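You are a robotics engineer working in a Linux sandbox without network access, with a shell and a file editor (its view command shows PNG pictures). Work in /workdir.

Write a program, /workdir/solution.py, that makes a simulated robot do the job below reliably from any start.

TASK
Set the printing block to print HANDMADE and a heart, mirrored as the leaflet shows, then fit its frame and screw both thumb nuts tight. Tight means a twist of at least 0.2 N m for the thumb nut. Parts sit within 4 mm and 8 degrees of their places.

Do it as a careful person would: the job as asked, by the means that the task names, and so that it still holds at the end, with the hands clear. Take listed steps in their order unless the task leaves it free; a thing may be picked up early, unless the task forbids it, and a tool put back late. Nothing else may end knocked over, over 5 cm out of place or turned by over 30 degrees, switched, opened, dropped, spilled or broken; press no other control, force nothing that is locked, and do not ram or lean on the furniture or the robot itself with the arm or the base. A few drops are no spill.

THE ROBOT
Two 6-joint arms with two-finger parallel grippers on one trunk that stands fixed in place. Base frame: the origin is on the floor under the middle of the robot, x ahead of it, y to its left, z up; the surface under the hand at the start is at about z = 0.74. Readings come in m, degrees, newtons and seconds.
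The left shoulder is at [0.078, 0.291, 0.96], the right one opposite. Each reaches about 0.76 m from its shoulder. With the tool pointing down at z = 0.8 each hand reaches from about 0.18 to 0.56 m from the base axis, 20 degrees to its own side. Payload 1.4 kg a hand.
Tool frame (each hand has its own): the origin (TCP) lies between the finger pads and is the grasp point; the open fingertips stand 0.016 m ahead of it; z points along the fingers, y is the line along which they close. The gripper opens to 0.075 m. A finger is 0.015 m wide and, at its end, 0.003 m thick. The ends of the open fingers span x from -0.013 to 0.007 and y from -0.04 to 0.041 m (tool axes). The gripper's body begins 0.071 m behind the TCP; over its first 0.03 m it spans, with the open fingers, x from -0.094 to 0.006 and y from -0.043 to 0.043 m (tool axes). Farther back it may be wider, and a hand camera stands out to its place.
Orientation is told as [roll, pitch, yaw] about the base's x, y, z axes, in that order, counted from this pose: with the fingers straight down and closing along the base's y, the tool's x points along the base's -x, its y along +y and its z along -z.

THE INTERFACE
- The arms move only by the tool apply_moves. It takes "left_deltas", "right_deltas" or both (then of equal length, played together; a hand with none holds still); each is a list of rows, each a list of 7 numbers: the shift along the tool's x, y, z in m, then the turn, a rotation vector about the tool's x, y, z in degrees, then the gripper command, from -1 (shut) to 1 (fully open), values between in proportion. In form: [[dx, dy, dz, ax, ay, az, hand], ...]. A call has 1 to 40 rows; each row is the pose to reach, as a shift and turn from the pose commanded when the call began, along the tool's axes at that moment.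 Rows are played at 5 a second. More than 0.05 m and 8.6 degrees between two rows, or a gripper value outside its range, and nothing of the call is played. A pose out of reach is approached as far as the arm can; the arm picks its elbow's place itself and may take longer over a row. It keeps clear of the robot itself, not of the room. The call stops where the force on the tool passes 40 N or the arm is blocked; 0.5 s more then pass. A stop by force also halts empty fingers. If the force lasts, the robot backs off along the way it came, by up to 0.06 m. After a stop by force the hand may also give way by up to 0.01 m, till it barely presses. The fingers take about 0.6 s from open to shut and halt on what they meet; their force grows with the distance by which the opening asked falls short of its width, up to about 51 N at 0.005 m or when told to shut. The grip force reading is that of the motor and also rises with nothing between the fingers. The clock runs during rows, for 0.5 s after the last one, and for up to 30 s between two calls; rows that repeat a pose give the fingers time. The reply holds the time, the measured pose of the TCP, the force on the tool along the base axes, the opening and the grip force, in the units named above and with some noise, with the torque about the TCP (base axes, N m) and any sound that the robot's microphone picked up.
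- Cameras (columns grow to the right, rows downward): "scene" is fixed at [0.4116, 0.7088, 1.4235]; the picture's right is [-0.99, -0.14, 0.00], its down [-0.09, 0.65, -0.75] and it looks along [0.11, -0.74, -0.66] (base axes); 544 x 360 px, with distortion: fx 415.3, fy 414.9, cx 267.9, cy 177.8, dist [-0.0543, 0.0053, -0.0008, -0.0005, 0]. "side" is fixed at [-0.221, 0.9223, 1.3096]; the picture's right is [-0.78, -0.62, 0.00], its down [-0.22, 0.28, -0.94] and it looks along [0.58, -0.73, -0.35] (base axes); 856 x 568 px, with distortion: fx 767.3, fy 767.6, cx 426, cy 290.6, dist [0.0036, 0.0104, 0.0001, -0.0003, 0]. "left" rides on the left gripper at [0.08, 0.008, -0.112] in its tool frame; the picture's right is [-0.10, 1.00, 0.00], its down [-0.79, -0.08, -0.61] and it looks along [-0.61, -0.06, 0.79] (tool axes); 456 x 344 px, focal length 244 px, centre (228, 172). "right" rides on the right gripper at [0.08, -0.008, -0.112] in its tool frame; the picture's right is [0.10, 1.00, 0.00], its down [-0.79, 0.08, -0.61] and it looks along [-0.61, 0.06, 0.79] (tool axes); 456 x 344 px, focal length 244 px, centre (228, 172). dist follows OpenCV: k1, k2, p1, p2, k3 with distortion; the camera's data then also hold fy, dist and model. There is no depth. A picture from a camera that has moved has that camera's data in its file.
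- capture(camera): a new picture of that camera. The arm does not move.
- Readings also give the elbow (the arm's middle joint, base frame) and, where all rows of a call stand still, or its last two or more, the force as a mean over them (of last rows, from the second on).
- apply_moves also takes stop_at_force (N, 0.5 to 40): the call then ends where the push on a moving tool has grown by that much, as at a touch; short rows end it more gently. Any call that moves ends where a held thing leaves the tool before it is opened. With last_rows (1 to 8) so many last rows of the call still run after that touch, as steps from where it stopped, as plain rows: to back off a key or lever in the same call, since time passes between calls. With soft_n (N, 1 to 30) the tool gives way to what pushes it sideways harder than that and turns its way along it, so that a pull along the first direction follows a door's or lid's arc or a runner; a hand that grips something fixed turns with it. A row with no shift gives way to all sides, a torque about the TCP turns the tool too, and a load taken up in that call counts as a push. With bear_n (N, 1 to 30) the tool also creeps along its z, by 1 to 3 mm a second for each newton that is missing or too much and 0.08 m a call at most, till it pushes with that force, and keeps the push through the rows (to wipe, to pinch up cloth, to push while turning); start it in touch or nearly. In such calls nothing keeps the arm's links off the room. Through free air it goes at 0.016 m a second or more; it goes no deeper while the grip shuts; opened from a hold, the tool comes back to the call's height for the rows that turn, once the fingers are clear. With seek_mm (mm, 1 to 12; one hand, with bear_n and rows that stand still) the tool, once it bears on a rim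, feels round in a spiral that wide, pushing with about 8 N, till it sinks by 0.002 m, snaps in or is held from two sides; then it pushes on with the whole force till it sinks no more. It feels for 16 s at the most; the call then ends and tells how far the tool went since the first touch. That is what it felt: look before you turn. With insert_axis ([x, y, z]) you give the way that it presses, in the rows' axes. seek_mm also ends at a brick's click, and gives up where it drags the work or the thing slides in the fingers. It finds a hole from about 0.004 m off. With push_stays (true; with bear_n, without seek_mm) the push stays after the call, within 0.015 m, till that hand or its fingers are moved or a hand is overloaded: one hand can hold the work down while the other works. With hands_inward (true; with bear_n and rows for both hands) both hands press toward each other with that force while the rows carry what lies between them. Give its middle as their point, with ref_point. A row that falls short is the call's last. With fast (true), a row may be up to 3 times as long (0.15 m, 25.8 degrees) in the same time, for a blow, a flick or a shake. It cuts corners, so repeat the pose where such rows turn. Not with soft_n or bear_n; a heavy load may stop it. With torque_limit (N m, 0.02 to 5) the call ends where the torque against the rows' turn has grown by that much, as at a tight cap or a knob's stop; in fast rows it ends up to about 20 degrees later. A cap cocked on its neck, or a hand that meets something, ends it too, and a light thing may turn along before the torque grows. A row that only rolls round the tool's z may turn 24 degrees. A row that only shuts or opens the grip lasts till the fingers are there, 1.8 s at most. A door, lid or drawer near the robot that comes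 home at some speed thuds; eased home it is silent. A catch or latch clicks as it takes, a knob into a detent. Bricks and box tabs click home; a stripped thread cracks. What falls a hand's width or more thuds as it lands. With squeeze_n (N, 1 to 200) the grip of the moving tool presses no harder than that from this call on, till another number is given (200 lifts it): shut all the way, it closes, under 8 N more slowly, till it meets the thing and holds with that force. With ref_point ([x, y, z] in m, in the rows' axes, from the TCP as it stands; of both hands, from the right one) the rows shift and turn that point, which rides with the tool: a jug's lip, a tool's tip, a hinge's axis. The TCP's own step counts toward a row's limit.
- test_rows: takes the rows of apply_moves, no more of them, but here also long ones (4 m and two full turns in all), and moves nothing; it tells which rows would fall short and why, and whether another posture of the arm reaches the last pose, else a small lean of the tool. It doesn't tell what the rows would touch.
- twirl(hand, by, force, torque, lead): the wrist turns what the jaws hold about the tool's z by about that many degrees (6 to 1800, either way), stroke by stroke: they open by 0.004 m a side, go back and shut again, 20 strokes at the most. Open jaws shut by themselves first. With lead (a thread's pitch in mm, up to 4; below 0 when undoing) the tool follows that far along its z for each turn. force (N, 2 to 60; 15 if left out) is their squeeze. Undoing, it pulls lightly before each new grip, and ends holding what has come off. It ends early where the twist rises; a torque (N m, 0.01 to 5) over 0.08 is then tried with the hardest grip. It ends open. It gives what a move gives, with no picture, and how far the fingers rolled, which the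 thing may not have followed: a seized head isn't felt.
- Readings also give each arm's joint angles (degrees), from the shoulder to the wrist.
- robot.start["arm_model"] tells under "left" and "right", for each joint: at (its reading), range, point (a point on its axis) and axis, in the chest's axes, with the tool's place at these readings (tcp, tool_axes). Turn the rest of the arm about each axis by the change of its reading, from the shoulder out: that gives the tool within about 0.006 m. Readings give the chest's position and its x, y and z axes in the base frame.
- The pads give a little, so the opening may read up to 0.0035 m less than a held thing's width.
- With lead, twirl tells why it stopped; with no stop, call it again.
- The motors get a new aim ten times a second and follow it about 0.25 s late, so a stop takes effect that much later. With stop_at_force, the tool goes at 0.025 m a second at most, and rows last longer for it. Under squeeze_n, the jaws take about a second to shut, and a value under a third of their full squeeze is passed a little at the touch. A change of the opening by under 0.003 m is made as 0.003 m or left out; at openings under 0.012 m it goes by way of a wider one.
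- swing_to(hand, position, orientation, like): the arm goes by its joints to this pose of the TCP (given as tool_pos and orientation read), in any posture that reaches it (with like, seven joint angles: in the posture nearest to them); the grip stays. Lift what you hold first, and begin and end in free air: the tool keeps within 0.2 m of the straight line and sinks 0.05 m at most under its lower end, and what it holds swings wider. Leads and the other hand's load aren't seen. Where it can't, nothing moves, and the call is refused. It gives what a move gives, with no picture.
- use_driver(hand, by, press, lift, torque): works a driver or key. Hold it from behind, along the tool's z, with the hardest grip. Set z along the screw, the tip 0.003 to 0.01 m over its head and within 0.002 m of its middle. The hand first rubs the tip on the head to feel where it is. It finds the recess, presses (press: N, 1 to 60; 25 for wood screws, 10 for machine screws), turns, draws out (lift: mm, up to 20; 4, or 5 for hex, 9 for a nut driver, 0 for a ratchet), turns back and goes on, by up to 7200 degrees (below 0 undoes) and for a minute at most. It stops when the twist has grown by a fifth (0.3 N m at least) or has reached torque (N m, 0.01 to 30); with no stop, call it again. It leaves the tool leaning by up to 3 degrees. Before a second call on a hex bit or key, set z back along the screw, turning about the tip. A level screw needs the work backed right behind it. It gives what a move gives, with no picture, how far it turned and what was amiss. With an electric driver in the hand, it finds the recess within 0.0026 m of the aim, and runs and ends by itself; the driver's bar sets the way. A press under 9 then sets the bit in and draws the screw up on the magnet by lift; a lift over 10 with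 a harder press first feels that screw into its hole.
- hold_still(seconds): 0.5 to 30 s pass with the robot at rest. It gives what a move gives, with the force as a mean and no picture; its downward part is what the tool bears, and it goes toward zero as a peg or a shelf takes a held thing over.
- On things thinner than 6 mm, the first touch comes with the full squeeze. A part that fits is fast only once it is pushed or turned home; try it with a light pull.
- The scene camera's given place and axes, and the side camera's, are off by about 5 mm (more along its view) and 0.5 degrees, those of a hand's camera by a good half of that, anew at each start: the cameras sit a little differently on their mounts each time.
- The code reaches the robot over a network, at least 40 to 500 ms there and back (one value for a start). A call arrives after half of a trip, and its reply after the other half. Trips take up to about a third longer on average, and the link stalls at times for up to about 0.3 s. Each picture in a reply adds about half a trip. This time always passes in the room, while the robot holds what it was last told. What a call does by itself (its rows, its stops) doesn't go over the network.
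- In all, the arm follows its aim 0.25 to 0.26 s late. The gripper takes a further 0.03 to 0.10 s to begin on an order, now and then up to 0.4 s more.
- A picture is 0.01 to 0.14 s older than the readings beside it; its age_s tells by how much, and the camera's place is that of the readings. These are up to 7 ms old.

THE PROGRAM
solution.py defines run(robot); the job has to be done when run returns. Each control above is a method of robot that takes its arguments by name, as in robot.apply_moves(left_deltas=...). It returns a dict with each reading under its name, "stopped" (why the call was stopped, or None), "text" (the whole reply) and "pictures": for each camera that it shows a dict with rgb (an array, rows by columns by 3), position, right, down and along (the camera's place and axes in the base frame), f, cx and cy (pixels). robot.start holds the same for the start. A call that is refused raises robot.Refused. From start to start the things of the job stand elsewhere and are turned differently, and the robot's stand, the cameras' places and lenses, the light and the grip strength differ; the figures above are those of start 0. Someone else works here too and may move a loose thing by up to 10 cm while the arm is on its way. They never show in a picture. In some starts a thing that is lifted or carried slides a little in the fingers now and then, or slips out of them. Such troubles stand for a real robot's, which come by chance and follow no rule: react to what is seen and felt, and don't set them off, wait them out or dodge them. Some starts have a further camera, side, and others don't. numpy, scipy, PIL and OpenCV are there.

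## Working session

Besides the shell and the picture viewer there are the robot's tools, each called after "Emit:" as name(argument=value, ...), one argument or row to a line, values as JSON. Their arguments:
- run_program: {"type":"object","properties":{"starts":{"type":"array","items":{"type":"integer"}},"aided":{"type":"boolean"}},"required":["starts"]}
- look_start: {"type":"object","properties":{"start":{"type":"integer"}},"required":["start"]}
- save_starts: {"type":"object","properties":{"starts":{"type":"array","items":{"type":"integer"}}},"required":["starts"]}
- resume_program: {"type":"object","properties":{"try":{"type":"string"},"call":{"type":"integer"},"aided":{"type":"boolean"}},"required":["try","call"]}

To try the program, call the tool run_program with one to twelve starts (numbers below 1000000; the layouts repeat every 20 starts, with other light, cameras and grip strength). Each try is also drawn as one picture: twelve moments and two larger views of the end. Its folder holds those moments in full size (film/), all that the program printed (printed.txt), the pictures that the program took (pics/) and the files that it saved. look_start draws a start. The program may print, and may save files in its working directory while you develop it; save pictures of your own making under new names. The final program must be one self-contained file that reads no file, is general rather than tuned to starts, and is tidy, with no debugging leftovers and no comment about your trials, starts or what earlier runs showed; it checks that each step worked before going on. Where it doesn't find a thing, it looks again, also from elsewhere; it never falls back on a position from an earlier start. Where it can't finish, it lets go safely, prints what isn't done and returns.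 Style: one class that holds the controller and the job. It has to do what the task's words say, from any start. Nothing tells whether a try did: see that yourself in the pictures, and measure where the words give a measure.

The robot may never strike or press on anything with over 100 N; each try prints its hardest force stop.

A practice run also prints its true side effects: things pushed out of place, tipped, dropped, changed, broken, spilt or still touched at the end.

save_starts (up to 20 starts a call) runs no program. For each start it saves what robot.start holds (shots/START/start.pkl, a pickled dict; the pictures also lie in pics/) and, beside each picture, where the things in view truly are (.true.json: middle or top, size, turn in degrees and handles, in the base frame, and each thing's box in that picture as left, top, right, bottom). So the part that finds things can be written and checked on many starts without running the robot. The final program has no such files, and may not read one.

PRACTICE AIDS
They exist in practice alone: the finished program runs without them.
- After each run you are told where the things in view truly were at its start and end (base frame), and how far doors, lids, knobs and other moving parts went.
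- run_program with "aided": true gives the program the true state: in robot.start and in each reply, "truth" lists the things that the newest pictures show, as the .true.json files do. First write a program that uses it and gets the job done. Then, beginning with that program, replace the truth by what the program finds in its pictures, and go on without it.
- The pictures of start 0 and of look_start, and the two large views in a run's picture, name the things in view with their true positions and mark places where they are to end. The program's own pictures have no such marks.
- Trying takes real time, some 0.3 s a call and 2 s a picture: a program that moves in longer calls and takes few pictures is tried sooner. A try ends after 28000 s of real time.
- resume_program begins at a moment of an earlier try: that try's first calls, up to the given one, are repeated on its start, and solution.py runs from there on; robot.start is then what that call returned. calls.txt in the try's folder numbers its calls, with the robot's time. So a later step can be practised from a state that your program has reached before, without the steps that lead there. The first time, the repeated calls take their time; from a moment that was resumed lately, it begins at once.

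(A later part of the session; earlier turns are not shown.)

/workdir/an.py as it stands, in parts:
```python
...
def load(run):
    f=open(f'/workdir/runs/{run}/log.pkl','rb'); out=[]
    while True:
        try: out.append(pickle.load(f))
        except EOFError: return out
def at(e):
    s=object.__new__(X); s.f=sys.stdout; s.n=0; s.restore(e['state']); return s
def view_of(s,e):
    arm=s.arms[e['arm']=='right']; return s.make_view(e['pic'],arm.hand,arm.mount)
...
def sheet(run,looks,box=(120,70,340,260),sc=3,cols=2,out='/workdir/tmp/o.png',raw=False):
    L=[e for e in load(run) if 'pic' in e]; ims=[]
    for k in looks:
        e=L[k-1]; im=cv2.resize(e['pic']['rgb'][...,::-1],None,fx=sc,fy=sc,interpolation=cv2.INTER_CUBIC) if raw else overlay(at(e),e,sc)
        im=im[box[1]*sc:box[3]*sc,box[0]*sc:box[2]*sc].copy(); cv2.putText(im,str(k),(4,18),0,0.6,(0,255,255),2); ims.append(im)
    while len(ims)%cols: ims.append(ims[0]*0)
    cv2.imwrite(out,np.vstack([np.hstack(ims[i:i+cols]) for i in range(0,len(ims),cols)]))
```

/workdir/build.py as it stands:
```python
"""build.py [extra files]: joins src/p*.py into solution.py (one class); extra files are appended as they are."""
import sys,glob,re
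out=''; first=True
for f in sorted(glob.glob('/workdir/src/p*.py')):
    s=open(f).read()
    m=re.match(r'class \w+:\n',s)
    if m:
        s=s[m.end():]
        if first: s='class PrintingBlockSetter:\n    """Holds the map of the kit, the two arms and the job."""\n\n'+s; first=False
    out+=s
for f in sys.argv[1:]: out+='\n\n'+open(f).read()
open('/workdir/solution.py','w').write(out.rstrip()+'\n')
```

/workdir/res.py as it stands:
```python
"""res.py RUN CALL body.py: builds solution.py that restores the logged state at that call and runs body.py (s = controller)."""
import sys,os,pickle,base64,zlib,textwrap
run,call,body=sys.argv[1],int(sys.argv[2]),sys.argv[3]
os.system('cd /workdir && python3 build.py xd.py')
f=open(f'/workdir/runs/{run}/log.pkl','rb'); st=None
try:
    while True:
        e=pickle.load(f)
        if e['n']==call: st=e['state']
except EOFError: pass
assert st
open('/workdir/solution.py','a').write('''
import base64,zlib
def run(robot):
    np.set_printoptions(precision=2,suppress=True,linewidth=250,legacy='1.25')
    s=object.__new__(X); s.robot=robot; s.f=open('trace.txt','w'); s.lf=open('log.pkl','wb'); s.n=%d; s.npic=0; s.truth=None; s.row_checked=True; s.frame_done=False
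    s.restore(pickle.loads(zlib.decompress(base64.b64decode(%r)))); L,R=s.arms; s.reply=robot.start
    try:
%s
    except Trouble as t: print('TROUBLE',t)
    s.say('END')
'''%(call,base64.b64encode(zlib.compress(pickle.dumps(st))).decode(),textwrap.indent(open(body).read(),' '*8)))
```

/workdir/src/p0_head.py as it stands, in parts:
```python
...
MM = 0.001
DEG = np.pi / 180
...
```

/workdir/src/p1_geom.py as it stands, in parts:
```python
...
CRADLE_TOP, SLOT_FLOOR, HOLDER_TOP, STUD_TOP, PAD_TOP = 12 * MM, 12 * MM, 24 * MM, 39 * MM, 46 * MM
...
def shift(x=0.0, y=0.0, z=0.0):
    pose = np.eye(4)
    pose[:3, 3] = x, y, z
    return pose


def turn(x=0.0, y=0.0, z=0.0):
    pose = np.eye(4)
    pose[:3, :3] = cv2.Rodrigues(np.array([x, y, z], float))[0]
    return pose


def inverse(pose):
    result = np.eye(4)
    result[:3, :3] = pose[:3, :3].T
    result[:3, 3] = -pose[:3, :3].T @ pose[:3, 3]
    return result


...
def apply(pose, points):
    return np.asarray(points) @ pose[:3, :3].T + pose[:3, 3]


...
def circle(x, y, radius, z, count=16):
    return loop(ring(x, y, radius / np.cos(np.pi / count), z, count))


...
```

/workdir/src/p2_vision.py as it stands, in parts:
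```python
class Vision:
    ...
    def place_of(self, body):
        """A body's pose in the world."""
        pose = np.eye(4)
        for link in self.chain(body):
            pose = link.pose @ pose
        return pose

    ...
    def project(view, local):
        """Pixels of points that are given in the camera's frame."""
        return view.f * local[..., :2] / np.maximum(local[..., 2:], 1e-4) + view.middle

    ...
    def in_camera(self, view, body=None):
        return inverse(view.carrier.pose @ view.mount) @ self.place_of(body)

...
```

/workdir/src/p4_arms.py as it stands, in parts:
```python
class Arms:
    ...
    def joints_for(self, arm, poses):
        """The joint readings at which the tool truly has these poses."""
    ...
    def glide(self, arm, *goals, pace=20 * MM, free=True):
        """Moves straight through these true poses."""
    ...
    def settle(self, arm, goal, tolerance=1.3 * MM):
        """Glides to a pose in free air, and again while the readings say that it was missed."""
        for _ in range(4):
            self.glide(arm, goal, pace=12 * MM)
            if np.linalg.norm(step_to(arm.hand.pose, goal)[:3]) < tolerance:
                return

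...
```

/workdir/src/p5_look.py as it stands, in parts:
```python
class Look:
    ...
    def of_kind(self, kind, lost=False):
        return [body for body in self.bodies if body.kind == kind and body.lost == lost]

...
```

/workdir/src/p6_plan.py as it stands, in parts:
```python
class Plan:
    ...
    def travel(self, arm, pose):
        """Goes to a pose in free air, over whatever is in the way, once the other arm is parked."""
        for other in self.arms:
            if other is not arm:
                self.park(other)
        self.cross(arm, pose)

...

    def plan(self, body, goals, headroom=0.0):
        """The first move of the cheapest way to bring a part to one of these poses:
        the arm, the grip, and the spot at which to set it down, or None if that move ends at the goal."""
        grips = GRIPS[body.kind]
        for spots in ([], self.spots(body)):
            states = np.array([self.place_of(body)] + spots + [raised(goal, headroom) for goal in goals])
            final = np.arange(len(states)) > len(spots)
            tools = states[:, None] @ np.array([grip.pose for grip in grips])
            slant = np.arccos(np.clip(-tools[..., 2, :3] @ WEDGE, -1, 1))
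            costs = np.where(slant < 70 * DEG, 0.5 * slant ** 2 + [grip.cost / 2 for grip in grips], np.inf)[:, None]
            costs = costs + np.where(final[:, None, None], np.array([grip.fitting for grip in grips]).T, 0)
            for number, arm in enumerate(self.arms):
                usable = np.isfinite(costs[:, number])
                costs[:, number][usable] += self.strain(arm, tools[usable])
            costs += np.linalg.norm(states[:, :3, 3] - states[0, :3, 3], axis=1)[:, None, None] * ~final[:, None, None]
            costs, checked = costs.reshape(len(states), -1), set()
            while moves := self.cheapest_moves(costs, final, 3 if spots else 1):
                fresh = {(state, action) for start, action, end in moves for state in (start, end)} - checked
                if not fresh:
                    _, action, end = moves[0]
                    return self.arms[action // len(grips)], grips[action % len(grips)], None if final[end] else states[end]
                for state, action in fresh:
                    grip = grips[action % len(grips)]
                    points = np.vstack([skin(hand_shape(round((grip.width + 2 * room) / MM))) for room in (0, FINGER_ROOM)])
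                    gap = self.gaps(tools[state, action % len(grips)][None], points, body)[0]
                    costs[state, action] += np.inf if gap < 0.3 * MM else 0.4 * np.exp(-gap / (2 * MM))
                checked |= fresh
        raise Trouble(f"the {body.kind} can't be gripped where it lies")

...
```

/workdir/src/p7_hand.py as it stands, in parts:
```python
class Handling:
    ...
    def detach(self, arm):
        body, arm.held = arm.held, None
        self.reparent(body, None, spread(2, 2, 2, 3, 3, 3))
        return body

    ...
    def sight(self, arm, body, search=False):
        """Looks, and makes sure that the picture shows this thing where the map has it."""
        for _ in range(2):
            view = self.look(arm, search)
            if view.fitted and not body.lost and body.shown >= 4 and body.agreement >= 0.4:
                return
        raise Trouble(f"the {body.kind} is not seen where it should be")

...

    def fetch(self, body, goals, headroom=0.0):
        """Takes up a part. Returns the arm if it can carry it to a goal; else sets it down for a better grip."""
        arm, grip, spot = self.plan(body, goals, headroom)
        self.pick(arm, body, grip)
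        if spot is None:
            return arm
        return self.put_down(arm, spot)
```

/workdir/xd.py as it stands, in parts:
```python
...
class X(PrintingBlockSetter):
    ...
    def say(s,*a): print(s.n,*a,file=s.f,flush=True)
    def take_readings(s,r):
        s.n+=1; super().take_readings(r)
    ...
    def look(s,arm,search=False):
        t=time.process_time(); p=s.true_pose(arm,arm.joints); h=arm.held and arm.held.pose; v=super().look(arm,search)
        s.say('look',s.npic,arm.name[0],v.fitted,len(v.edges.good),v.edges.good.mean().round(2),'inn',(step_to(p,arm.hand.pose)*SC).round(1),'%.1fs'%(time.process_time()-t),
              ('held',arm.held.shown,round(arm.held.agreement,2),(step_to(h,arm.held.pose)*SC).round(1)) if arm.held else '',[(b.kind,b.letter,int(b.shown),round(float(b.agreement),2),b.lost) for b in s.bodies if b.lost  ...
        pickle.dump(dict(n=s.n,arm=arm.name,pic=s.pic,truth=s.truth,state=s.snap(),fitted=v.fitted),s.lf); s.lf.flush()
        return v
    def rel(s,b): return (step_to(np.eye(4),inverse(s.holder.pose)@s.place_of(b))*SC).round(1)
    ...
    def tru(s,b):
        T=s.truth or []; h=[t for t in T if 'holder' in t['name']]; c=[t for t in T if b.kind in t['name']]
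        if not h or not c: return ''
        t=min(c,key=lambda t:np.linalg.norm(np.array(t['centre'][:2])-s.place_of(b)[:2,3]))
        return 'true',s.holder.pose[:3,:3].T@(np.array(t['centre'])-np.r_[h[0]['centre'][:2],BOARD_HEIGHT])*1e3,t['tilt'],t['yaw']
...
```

```bash
cd /workdir && cat runs/017_start1/trace.txt | cut -c1-230 && python3 -c "
exec(open('an.py').read())
n=len([e for e in load('017_start1') if 'pic' in e])
sheet('017_start1',[n-2,n-1,n,n-3],box=(0,0,456,250),sc=2,cols=2)"
```

```text
259   move l 24 t567 miss [ 2.9 -0.2  2.4 -0.3 -0.6  0.1] open 74.9 F [ 3. -2. -0.]  
260 look 1 l True 208 0.99 inn [-0.5  0.3  0.2  0.1  0.2  0. ] 0.7s  
260 ROW [('H', -64.5, 10, 0.95), ('A', -48.8, 10, 0.93), ('N', -32.9, 10, 0.92), ('D', -16.7, 10, 0.92), ('M', -1.1, 10, 0.92), ('A', 14.7, 10, 0.93), ('D', 30.6, 10, 0.95), ('E', 46.2, 10, 0.95), ('heart', 63.9, 10, 0.96)]
260 PLAN frame None left psi -95 slant 42 tilt 14 cost 1.63 None 0.3s
261   move l 26 t574 miss [-1.5 -1.  -2.5  0.2  0.1  0.3] open 57.8 F [-3.  1.  1.]  
262 look 2 l True 136 1.0 inn [ 0.7 -0.6  0.   0.   0.1  0.1] 0.4s  
263   move l 6 t577 miss [-1.7  0.4 -0.4  0.2  0.2 -0.1] open 57.8 F [-4.  2.  2.]  
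264   move l 2 t578 miss [-1.2  0.1 -0.4  0.1  0.3 -0.2] open 57.8 F [-11.   4.   2.]  
265   move l 2 t580 miss [-0.4 -0.3 -0.8 -0.3 -0.  -0.3] open 43.2 F [ 8. -2.  4.]  
266   move l 6 t582 miss [-0.2 -1.2  0.3 -0.2  0.4 -0.3] open 43.2 F [-4.  1. -4.]  
267   move l 12 t585 miss [-2.4  4.4 -4.6  0.7  0.4  0.2] open 43.2 F [-0.  1.  2.]  
268 look 3 l True 144 0.82 inn [-0.4 -1.  -0.5  0.1 -0.1  0.1] 0.1s ('held', 63, 0.9, array([ 0.3, -0. ,  0.3,  0.2,  0.2,  0. ])) 
269   move r 20 t590 miss [ 2.2 -1.  -0.6 -0.1 -0.2 -0.1] open 74.6 F [-8. -4. -0.]  
270   move l 3 t592 miss [-1.5  0.8 -1.6  0.3  0.2  0.1] open 43.2 F [-1. -0.  2.]  
271   move l 2 t593 miss [-0.4  0.4 -1.   0.3  0.   0.1] open 43.2 F [-4.  2. -0.]  
272 look 4 l True 137 0.85 inn [ 0.3 -0.1  0.1 -0.  -0.1  0.1] 0.1s ('held', 64, 0.91, array([ 0.2,  0. , -0.1,  0.1, -0.1, -0.1])) 
273 look 5 r True 135 0.94 inn [-0.6  0.2  0.9  0.1  0.   0. ] 0.1s  
273 WATCH [-0.7  0.1 47.5  0.3  0.   0.1] -> [ 0.1  0.7 47.7  0.2 -0.   0.1] 60 1.0 ('true', array([ 0.,  1., 51.]), 0, -90.0)
274   move l 6 t595 miss [ 0.3 -1.4  0.7  0.   0.1  0.1] open 43.2 F [-1.  1.  1.]  
275 look 6 l True 125 0.83 inn [-0.2  0.  -0.1  0.1 -0.   0. ] 0.1s ('held', 53, 0.89, array([ 0. , -0.6,  0. , -0.1, -0. , -0. ])) 
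276 look 7 r True 135 0.94 inn [-0.   0.1  0.1 -0.   0.   0. ] 0.1s  
276 WATCH [ 0.  -1.7 39.7  0.   0.1  0.1] -> [-0.1 -1.1 39.5  0.1  0.   0.2] 61 1.0 ('true', array([-0., -1., 42.]), 0, -90.0)
277   move l 2 t597 miss [ 1.5 -0.8 -0.2 -0.1 -0.1  0.2] open 43.2 F [-0. -1. -4.]  
278   move l 2 t598 miss [ 1.4 -0.2  0.6 -0.2 -0.   0.2] open 43.2 F [-0. -2. -5.]  
279   move l 2 t600 miss [-0.  -1.1  1.5 -0.1  0.2  0.1] open 43.2 F [ 1. -1. -5.]  
280   move l 2 t601 miss [-0.2 -0.9  1.2 -0.1  0.3  0.1] open 43.2 F [ 5. -2. -4.]  
281 look 8 l True 119 0.84 inn [-0.2 -0.3 -0.2  0.   0.1 -0. ] 0.1s ('held', 46, 0.87, array([-0.2, -0.7, -0. , -0.1, -0.1,  0. ])) 
282 look 9 r True 138 0.93 inn [-0.1  0.4  0.3 -0.   0.1 -0. ] 0.1s  
282 WATCH [-0.3 -0.9 42.7 -0.1  0.3  0.1] -> [-0.8 -1.6 42.6 -0.   0.2  0.1] 65 1.0 ('true', array([-1., -2., 45.]), 1, -90.0)
283   move l 2 t603 miss [ 0.8  0.5  1.   0.1 -0.2 -0.3] open 43.2 F [ 1. -2. -1.]  
284   move l 2 t604 miss [-0.  -0.4  1.2  0.2 -0.3 -0.4] open 43.2 F [-1.  0.  0.]  
285 look 10 l True 133 0.84 inn [ 0.5  0.2 -0.1 -0.1 -0.1  0. ] 0.1s ('held', 60, 0.9, array([ 0. , -0.4,  0.1,  0.1, -0.1, -0.1])) 
286 look 11 r True 135 0.93 inn [ 0.  -0.1 -0.1 -0.  -0.  -0. ] 0.1s  
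286 WATCH [-0.  -0.4 42.6  0.2 -0.3 -0.4] -> [ 1.   0.2 42.7  0.  -0.3 -0.3] 60 0.97 ('true', array([ 1., -0., 45.]), 0, -90.0)
287   move l 6 t607 miss [ 1.   0.7  1.4 -0.2 -0.5 -0.1] open 43.2 F [-2.  2.  7.]  
288 look 12 l True 124 0.8 inn [-0.1 -0.2  1.  -0.  -0.1 -0. ] 0.3s ('held', 42, 0.93, array([-0.8, -1. ,  0.8,  0.1, -0.1, -0.1])) [('nut', None, 30, 0.5, False)]
289 look 13 r True 136 0.92 inn [-0.2  0.   0.3 -0.  -0.1  0. ] 0.4s  [('block', 'K', 21, 0.57, False)]
289 WATCH [ 1.   0.7 33.4 -0.2 -0.5 -0.1] -> [ 1.   0.1 34.3 -0.3 -0.5 -0.3] 61 1.0 ('true', array([ 1., -0., 37.]), 0, -90.0)
290   move l 2 t610 miss [ 4.6 -0.3  4.6 -0.6 -1.3 -0. ] open 57.1 F [0. 0. 2.]  
291   move l 6 t612 miss [ 1.7 -0.3  0.9 -0.4 -0.7 -0.2] open 57.1 F [ 1. -1. -3.]  
292 look 14 r True 152 0.87 inn [ 0.1  0.1 -0.6 -0.1  0.   0. ] 0.1s  
292 END
```

View /workdir/tmp/o.png

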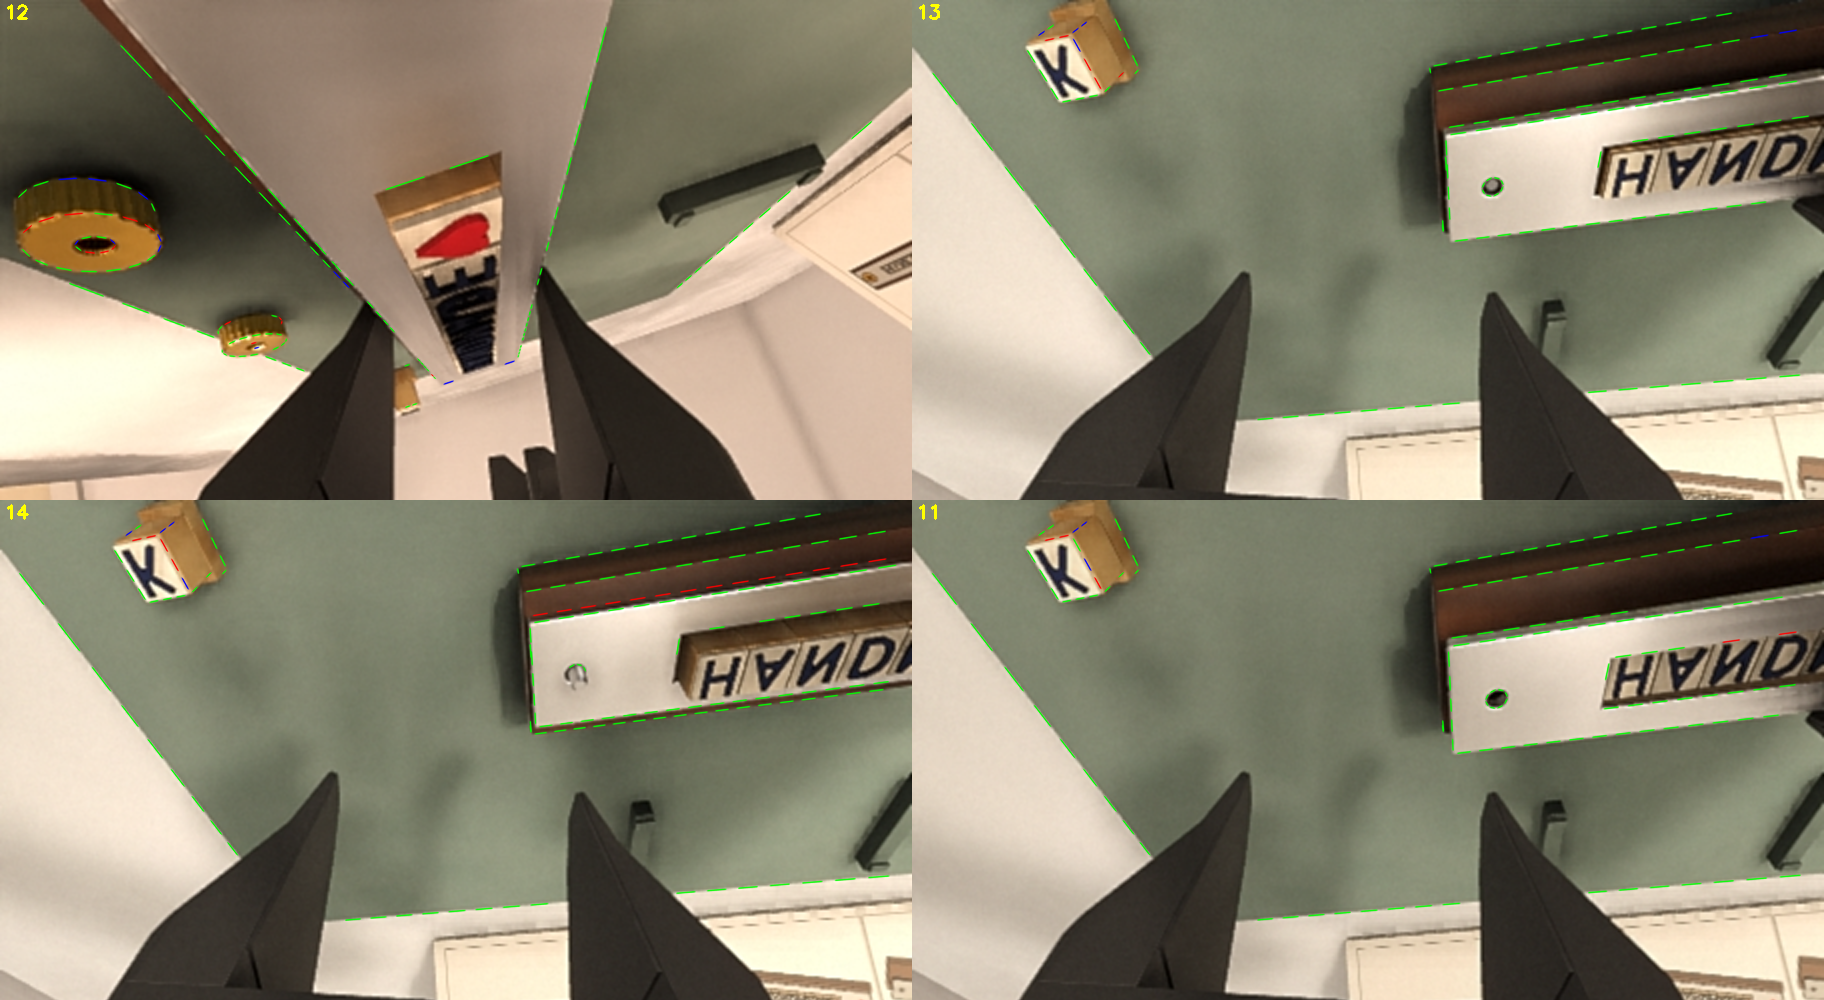

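```bash
cd /workdir
python3 - <<'E'
p='src/p6_plan.py'; s=open(p).read()
s=s.replace('def plan(self, body, goals, headroom=0.0):','def plan(self, body, goals, headroom=0.0, last_arm=None):')
s=s.replace('''            for number, arm in enumerate(self.arms):
                usable''','''            for number, arm in enumerate(self.arms):
                costs[final, number] += 0 if last_arm in (arm, None) else np.inf
                usable''')
open(p,'w').write(s)
p='src/p7_hand.py'; s=open(p).read()
s=s.replace('def fetch(self, body, goals, headroom=0.0):','def fetch(self, body, goals, headroom=0.0, last_arm=None):').replace('self.plan(body, goals, headroom)','self.plan(body, goals, headroom, last_arm)')
open(p,'w').write(s)
E
cat > b3.py <<'E'
arm=L
def stud(h,yaw): return s.holder.pose@shift(0,110*MM*arm.side,h)@turn(0,0,yaw)
nut=max(s.of_kind('nut'),key=lambda b:b.pose[1,3]*arm.side)
yaws=np.arange(0,360,15)*DEG
assert s.fetch(nut,[stud(STUD_TOP,y) for y in yaws[::2]],10*MM,arm)
J=s.joints_for(arm,np.array([stud(STUD_TOP,y)@inverse(nut.pose) for y in yaws]))
s.say((J/DEG).round())
yaw=yaws[np.argmin(np.abs(J[:,5]))]
def tool(h): return stud(STUD_TOP+h*MM,yaw)@inverse(nut.pose)
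def show(t): s.say('NUT',t,s.rel(nut),nut.shown,round(nut.agreement,2),s.tru(nut))
s.travel(arm,tool(12)); s.sight(arm,nut); show('high')
for k in range(5):
    s.settle(arm,tool(2.5),1*MM); s.sight(arm,nut); show('hover')
    if np.linalg.norm(s.rel(nut)[:2]-[0,110*arm.side])<0.8: break
s.glide(arm,tool(-4),pace=3*MM,free=False); s.sight(arm,nut); show('down')
r=robot.twirl(hand=arm.name,by=360,lead=1.0,torque=0.3); s.take_readings(r); s.say(r['text'])
arm.command=arm.aim=arm.joints; arm.grip=arm.opening; s.detach(arm); s.look(arm); show('twirled')
E
python3 res.py 017_start1 292 b3.py
```

```text
(no output)
```

Emit:
resume_program(
  try="017_start1",
  call=292,
  aided=true,
)

```text
start 1: the program ran to its end; ended at 666 s after 15 calls; force stops 0; side effects: type nut0 is still touched; picture: runs/018_start1/film.png
truly, at the start (base frame, m): type holder middle [0.492, 0.023, 0.768], turned -90.0 degrees; letter h block middle [0.572, -0.161, 0.766], turned -84.0 degrees; letter a block middle [0.501, 0.268, 0.766], turned -88.0 degrees; letter n block middle [0.571, 0.209, 0.766], turned -93.0 degrees; letter d block middle [0.431, 0.208, 0.766], turned -86.0 degrees; letter m block middle [0.502, -0.162, 0.766], turned -94.0 degrees; letter a block middle [0.502, -0.222, 0.766], turned -87.0 degrees; letter d block middle [0.572, -0.221, 0.766], turned 87.0 degrees; letter e block middle [0.432, -0.162, 0.766], turned 93.0 degrees; heart block middle [0.501, 0.208, 0.766], turned 90.0 degrees; locking frame middle [0.627, 0.024, 0.763], turned -90.0 degrees; thumb nut middle [0.418, 0.067, 0.754], turned -90.0 degrees; thumb nut middle [0.419, -0.021, 0.754], turned -90.0 degrees; letter k block middle [0.432, -0.222, 0.766],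 turned -90.0 degrees; letter t block middle [0.431, 0.268, 0.766], turned -96.0 degrees; letter l block middle [0.571, 0.269, 0.766], turned -85.0 degrees
truly, at the end (base frame, m): type holder middle [0.493, 0.02, 0.768], turned -91.0 degrees; letter h block middle [0.492, -0.044, 0.778], turned -91.0 degrees; letter a block middle [0.492, -0.028, 0.778], turned -91.0 degrees; letter n block middle [0.492, -0.012, 0.778], turned -91.0 degrees; letter d block middle [0.492, 0.003, 0.778], turned -91.0 degrees; letter m block middle [0.493, 0.019, 0.778], turned -91.0 degrees; letter a block middle [0.493, 0.035, 0.778], turned -91.0 degrees; letter d block middle [0.493, 0.051, 0.778], turned -91.0 degrees; letter e block middle [0.494, 0.067, 0.778], turned -91.0 degrees; heart block middle [0.494, 0.084, 0.778], turned -91.0 degrees; locking frame middle [0.493, 0.02, 0.775], turned -91.0 degrees; thumb nut middle [0.495, 0.13, 0.79], turned -102.0 degrees; thumb nut middle [0.408, -0.027, 0.754], turned -65.0 degrees; printing project board middle [0.537, 0.023, 0.751], turned -90.0 degrees; letter t block middle [0.431, 0.268, 0.766], turned -96.0 degrees; letter l block middle [0.571, 0.268, 0.766], turned -85.0 degrees
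```

```bash
cd /workdir && cat runs/018_start1/trace.txt | cut -c1-330 && python3 -c "
exec(open('an.py').read())
n=len([e for e in load('018_start1') if 'pic' in e])
sheet('018_start1',[n-3,n-2,n-1,n],box=(120,60,340,220),sc=4,cols=2)"
```

```text
292 PLAN nut None left psi -110 slant 0 tilt 0 cost 0.00 None 0.2s
293   move r 20 t617 miss [-1.7  0.7  1.1  0.1  0.4 -0.1] open 74.6 F [ 5. -0.  0.]  
294   move l 14 t621 miss [-1.4 -0.1 -0.2 -0.  -0.3 -0.2] open 38.0 F [-3.  3.  1.]  
295 look 1 l True 124 0.79 inn [-0.1  0.4 -0.5 -0.   0.   0.2] 0.3s  
296   move l 6 t624 miss [ 0.8 -0.2 -0.7 -0.1 -0.3 -0.1] open 38.0 F [-1.  1.  1.]  
297   move l 2 t626 miss [ 0.4  0.3 -1.8 -0.1 -0.3 -0.2] open 23.8 F [ 2. -2.  2.]  
298   move l 6 t627 miss [ 1.3 -0.1  0.4  0.2  0.  -0.2] open 23.8 F [-0. -0. -4.]  
298 [[ -27.   48.   62. -111.   -0.  -91.]
 [ -27.   51.   57. -109.   -0.  -77.]
 [ -26.   54.   52. -106.    0.  -62.]
 [ -25.   56.   47. -104.    0.  -48.]
 [ -24.   59.   42. -102.    0.  -34.]
 [ -23.   61.   39. -100.    0.  -20.]
 [ -22.   62.   37.  -99.    0.   -6.]
 [ -21.   62.   36.  -99.    1.    8.]
 [ -20.   61.   38.  -99.    1.   22.]
 [ -18.   60.   41. -101.    1.   35.]
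 [ -17.   57.   45. -103.    1.   49.]
 [ -17.   55.   50. -105.    1.   64.]
 [ -16.   52.   55. -107.    1.   78.]
 [ -16.   50.   60. -109.    0.   93.]
 [ -16.   47.   64. -111.    0.  108.]
 [ -17.   45.   68. -113.    0.  124.]
 [ -18.   43.   72. -115.    0.  140.]
 [ -19.   42.   74. -116.    0.  156.]
 [ -20.   41.   75. -116.   -0.  172.]
 [ -22.   41.   76. -116.   -0. -171.]
 [ -23.   41.   75. -116.   -0. -155.]
 [ -25.   42.   73. -115.   -0. -139.]
 [ -26.   44.   70. -114.   -0. -122.]
 [ -26.   46.   66. -113.   -0. -107.]]
299   move l 23 t633 miss [ 0.7  0.2  0.8 -0.1 -0.1  0.2] open 23.8 F [-2.  0.  2.]  
300 look 2 l True 187 0.78 inn [-0.6 -0.1 -0.1 -0.1 -0.2  0. ] 0.3s ('held', 22, 0.55, array([ 1.9, -0.1, -0.9, -0. ,  5.8,  0. ])) [('nut', None, 22, 0.55, False)]
300 NUT high [ -1.5 110.7  52.6   5.9   1.6  90.2] 22 0.55 ('true', array([  0.17, 110.  ,  58.  ]), 0, -10.0)
301   move l 4 t635 miss [-1.6  0.5 -1.6 -0.2  0.4 -0.1] open 23.8 F [ 9. -3. -2.]  
302   move l 2 t636 miss [ 0.7 -0.2 -0.5 -0.3 -0.  -0.2] open 23.8 F [-0.  0. -3.]  
303 look 3 l True 210 0.74 inn [-0.7  0.7 -0.4  0.1 -0.   0. ] 0.4s ('held', 23, 0.48, array([-0.1,  0.1,  0.3,  0.1,  0.4, -0. ])) [('nut', None, 23, 0.48, False)]
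303 NUT hover [  0.1 110.4  40.3   0.2   0.3  89.9] 23 0.48 ('true', array([  1.15, 110.  ,  46.  ]), 6, -10.0)
304   move l 4 t638 miss [-0.8  0.1  0.5 -0.2  0.1 -0.1] open 23.8 F [ 6. -3.  6.]  
305 look 4 l True 206 0.75 inn [0.2 0.4 0.3 0.  0.  0. ] 0.3s ('held', 22, 0.64, array([ 0.9,  0.2, -2. ,  0.2,  3.3, -0. ])) [('frame', None, 82, 0.57, False)]
305 NUT down [ -1.5 111.2  37.6   3.4   1.4  89.9] 22 0.64 ('true', array([  0.13, 110.  ,  42.  ]), 0, -13.0)
306 clock: 666.1
left_tool_pos: [0.4934, 0.129, 0.801]
left_orientation: [6.0, 3.6, -143.7]
left_contact_force: [-1.8, 2.4, -0.7]
left_ft_torque: [0.05, -0.04, 0.03]
left_opening: 0.0244
left_grip_force: 8.7
left_joint angles: [26.5, 41.2, 0.0, 91.5, 40.3, 90.5, -117.4]
left_elbow: [0.234, 0.213, 1.159]
right_tool_pos: [0.277, -0.392, 0.9098]
right_orientation: [-2.6, 0.2, -0.6]
right_contact_force: [1.2, 0.1, 0.2]
right_ft_torque: [-0.07, -0.02, -0.06]
right_opening: 0.0746
right_grip_force: 0.1
right_joint angles: [-17.9, 2.8, 0.0, 117.9, 58.6, 92.6, -17.4]
right_elbow: [0.0909, -0.31, 1.2241]
chest position: [-0.0001, -0.0001, 0.96]
chest axes: [[1.0, 0.0, 0.0], [0.0, 1.0, 0.0], [0.0, 0.0, 1.0]]
fingers rolled: 93.0
strokes: 5
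stopped: the arm has no room for the strokes
307 look 5 l True 119 0.5 inn [ 0.6  3.6 -0.6  1.7  0.2  0.5] 1.1s  [('holder', None, 75, 0.44, False), ('block', 'A', 10, 0.0, False), ('nut', None, 21, 0.43, False)]
307 NUT twirled [  6.4 108.1  34.    5.6 -12.4 -24.7] 21 0.43 ('true', array([  1.93, 110.02,  42.  ]), 0, -102.0)
307 END
```

View /workdir/tmp/o.png

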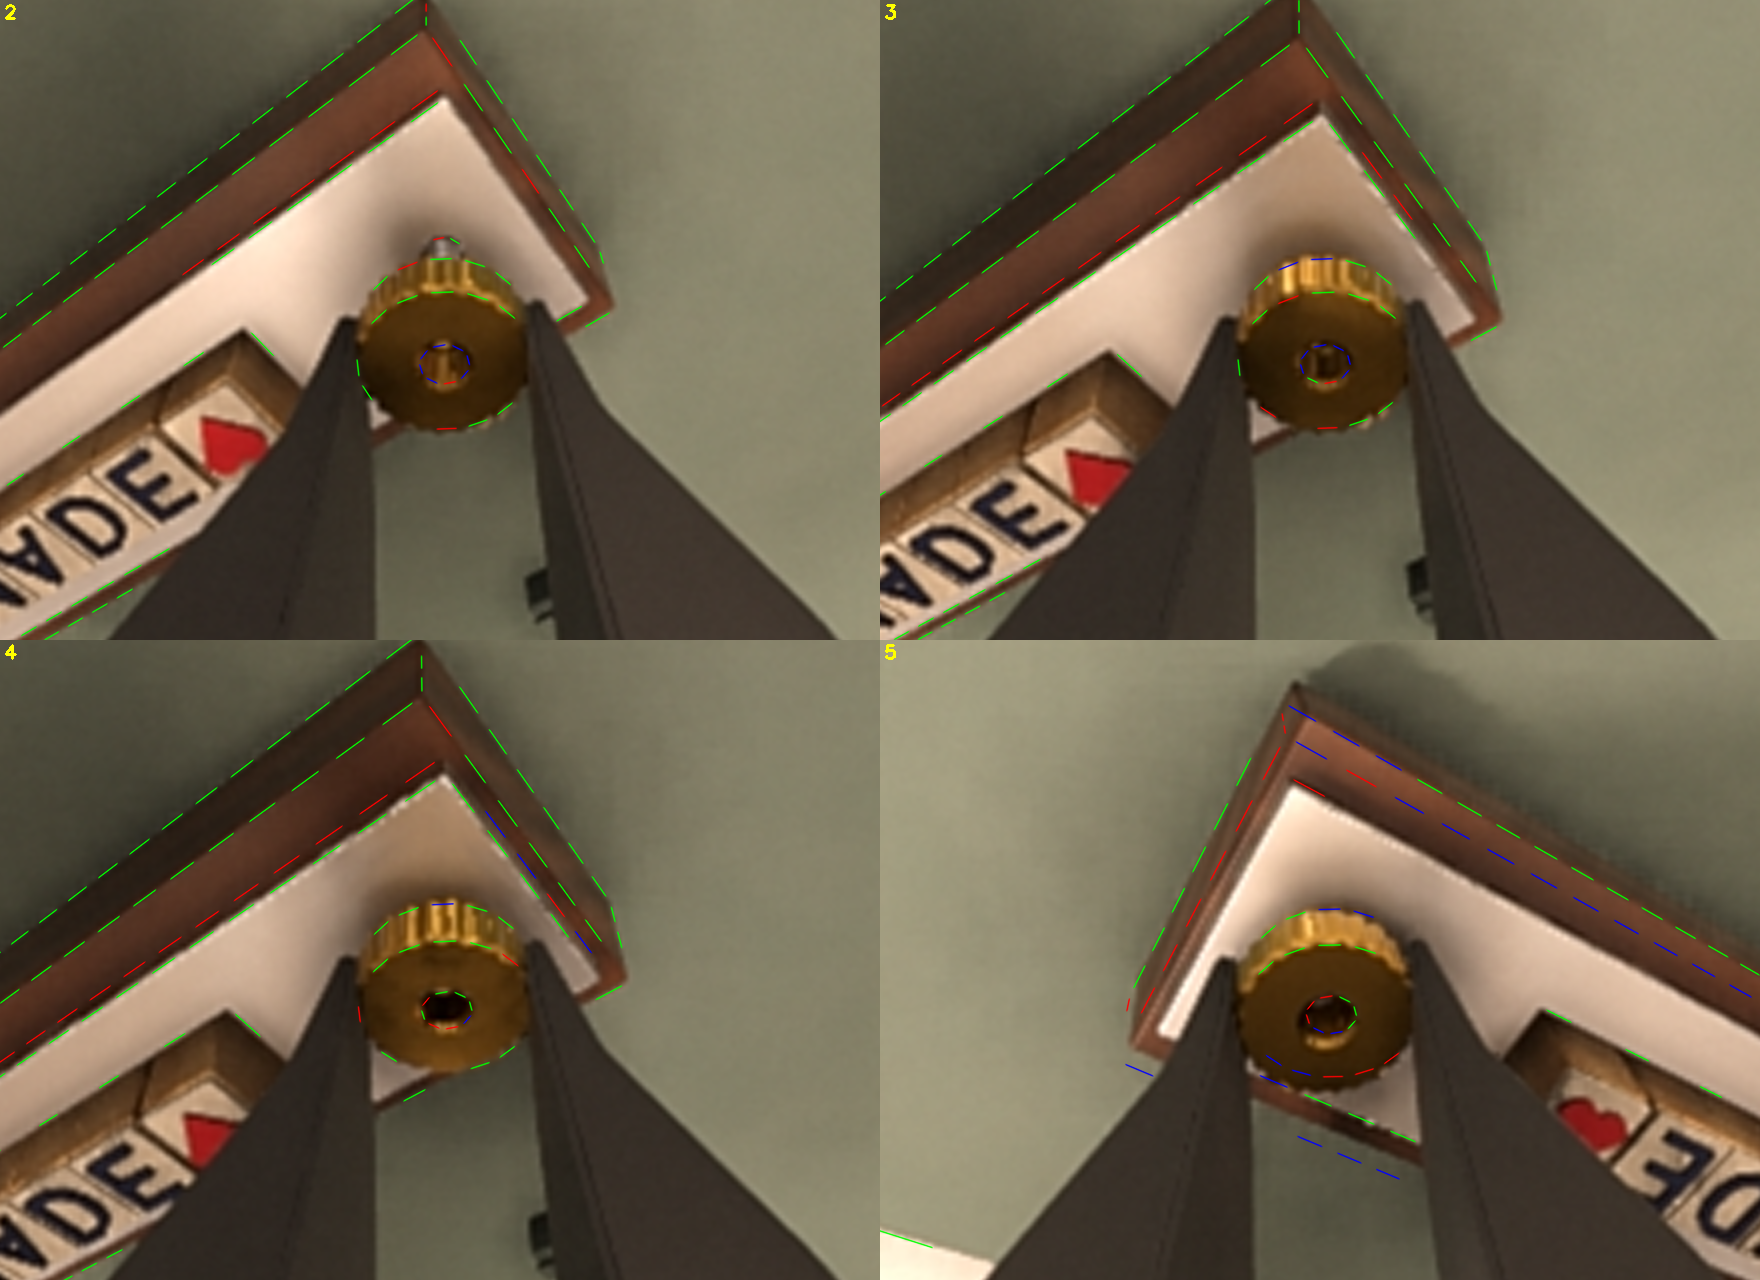

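```bash
cd /workdir && python3 -c "
exec(open('an.py').read())
ims=[]
for run,k in (('017_start1',12),('018_start1',1),('018_start1',2),('018_start1',4),('017_start1',1),('018_start1',5)):
    e=[e for e in load(run) if 'pic' in e][k-1]; s=at(e); v=view_of(s,e)
    nut=max(s.of_kind('nut'),key=lambda b:s.place_of(b)[1,3])
    c=s.project(v,apply(s.in_camera(v,nut),nut.shape.middle)); r=v.f*0.017/s.in_camera(v,nut)[2,3]
    M=np.array([[r/300,0,c[0]-r],[0,r/300,c[1]-r]])
    im=cv2.warpAffine(((v.rgb.clip(0,255)/255)**0.7*255).astype(np.uint8)[...,::-1],M,(600,600),flags=cv2.INTER_CUBIC|cv2.WARP_INVERSE_MAP)
    for p in nut.shape.pieces:
        q=(s.project(v,apply(s.in_camera(v,nut),p.mean(0)))-c+r)*300/r
        cv2.circle(im,tuple(q.round().astype(int)),2,(255,255,0),-1)
    ims.append(im)
    print([ (t['name'],t['size']) for t in e['truth'] if 'nut' in t['name']][:1])
cv2.imwrite('tmp/o.png',np.vstack([np.hstack(ims[:3]),np.hstack(ims[3:])]))"
```

```text
[('thumb nut', [0.025, 0.025, 0.012])]
[('thumb nut', [0.025, 0.025, 0.012])]
[('thumb nut', [0.025, 0.025, 0.012])]
[('thumb nut', [0.025, 0.025, 0.012])]
[('thumb nut', [0.025, 0.025, 0.012])]
[('thumb nut', [0.025, 0.025, 0.012])]
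```

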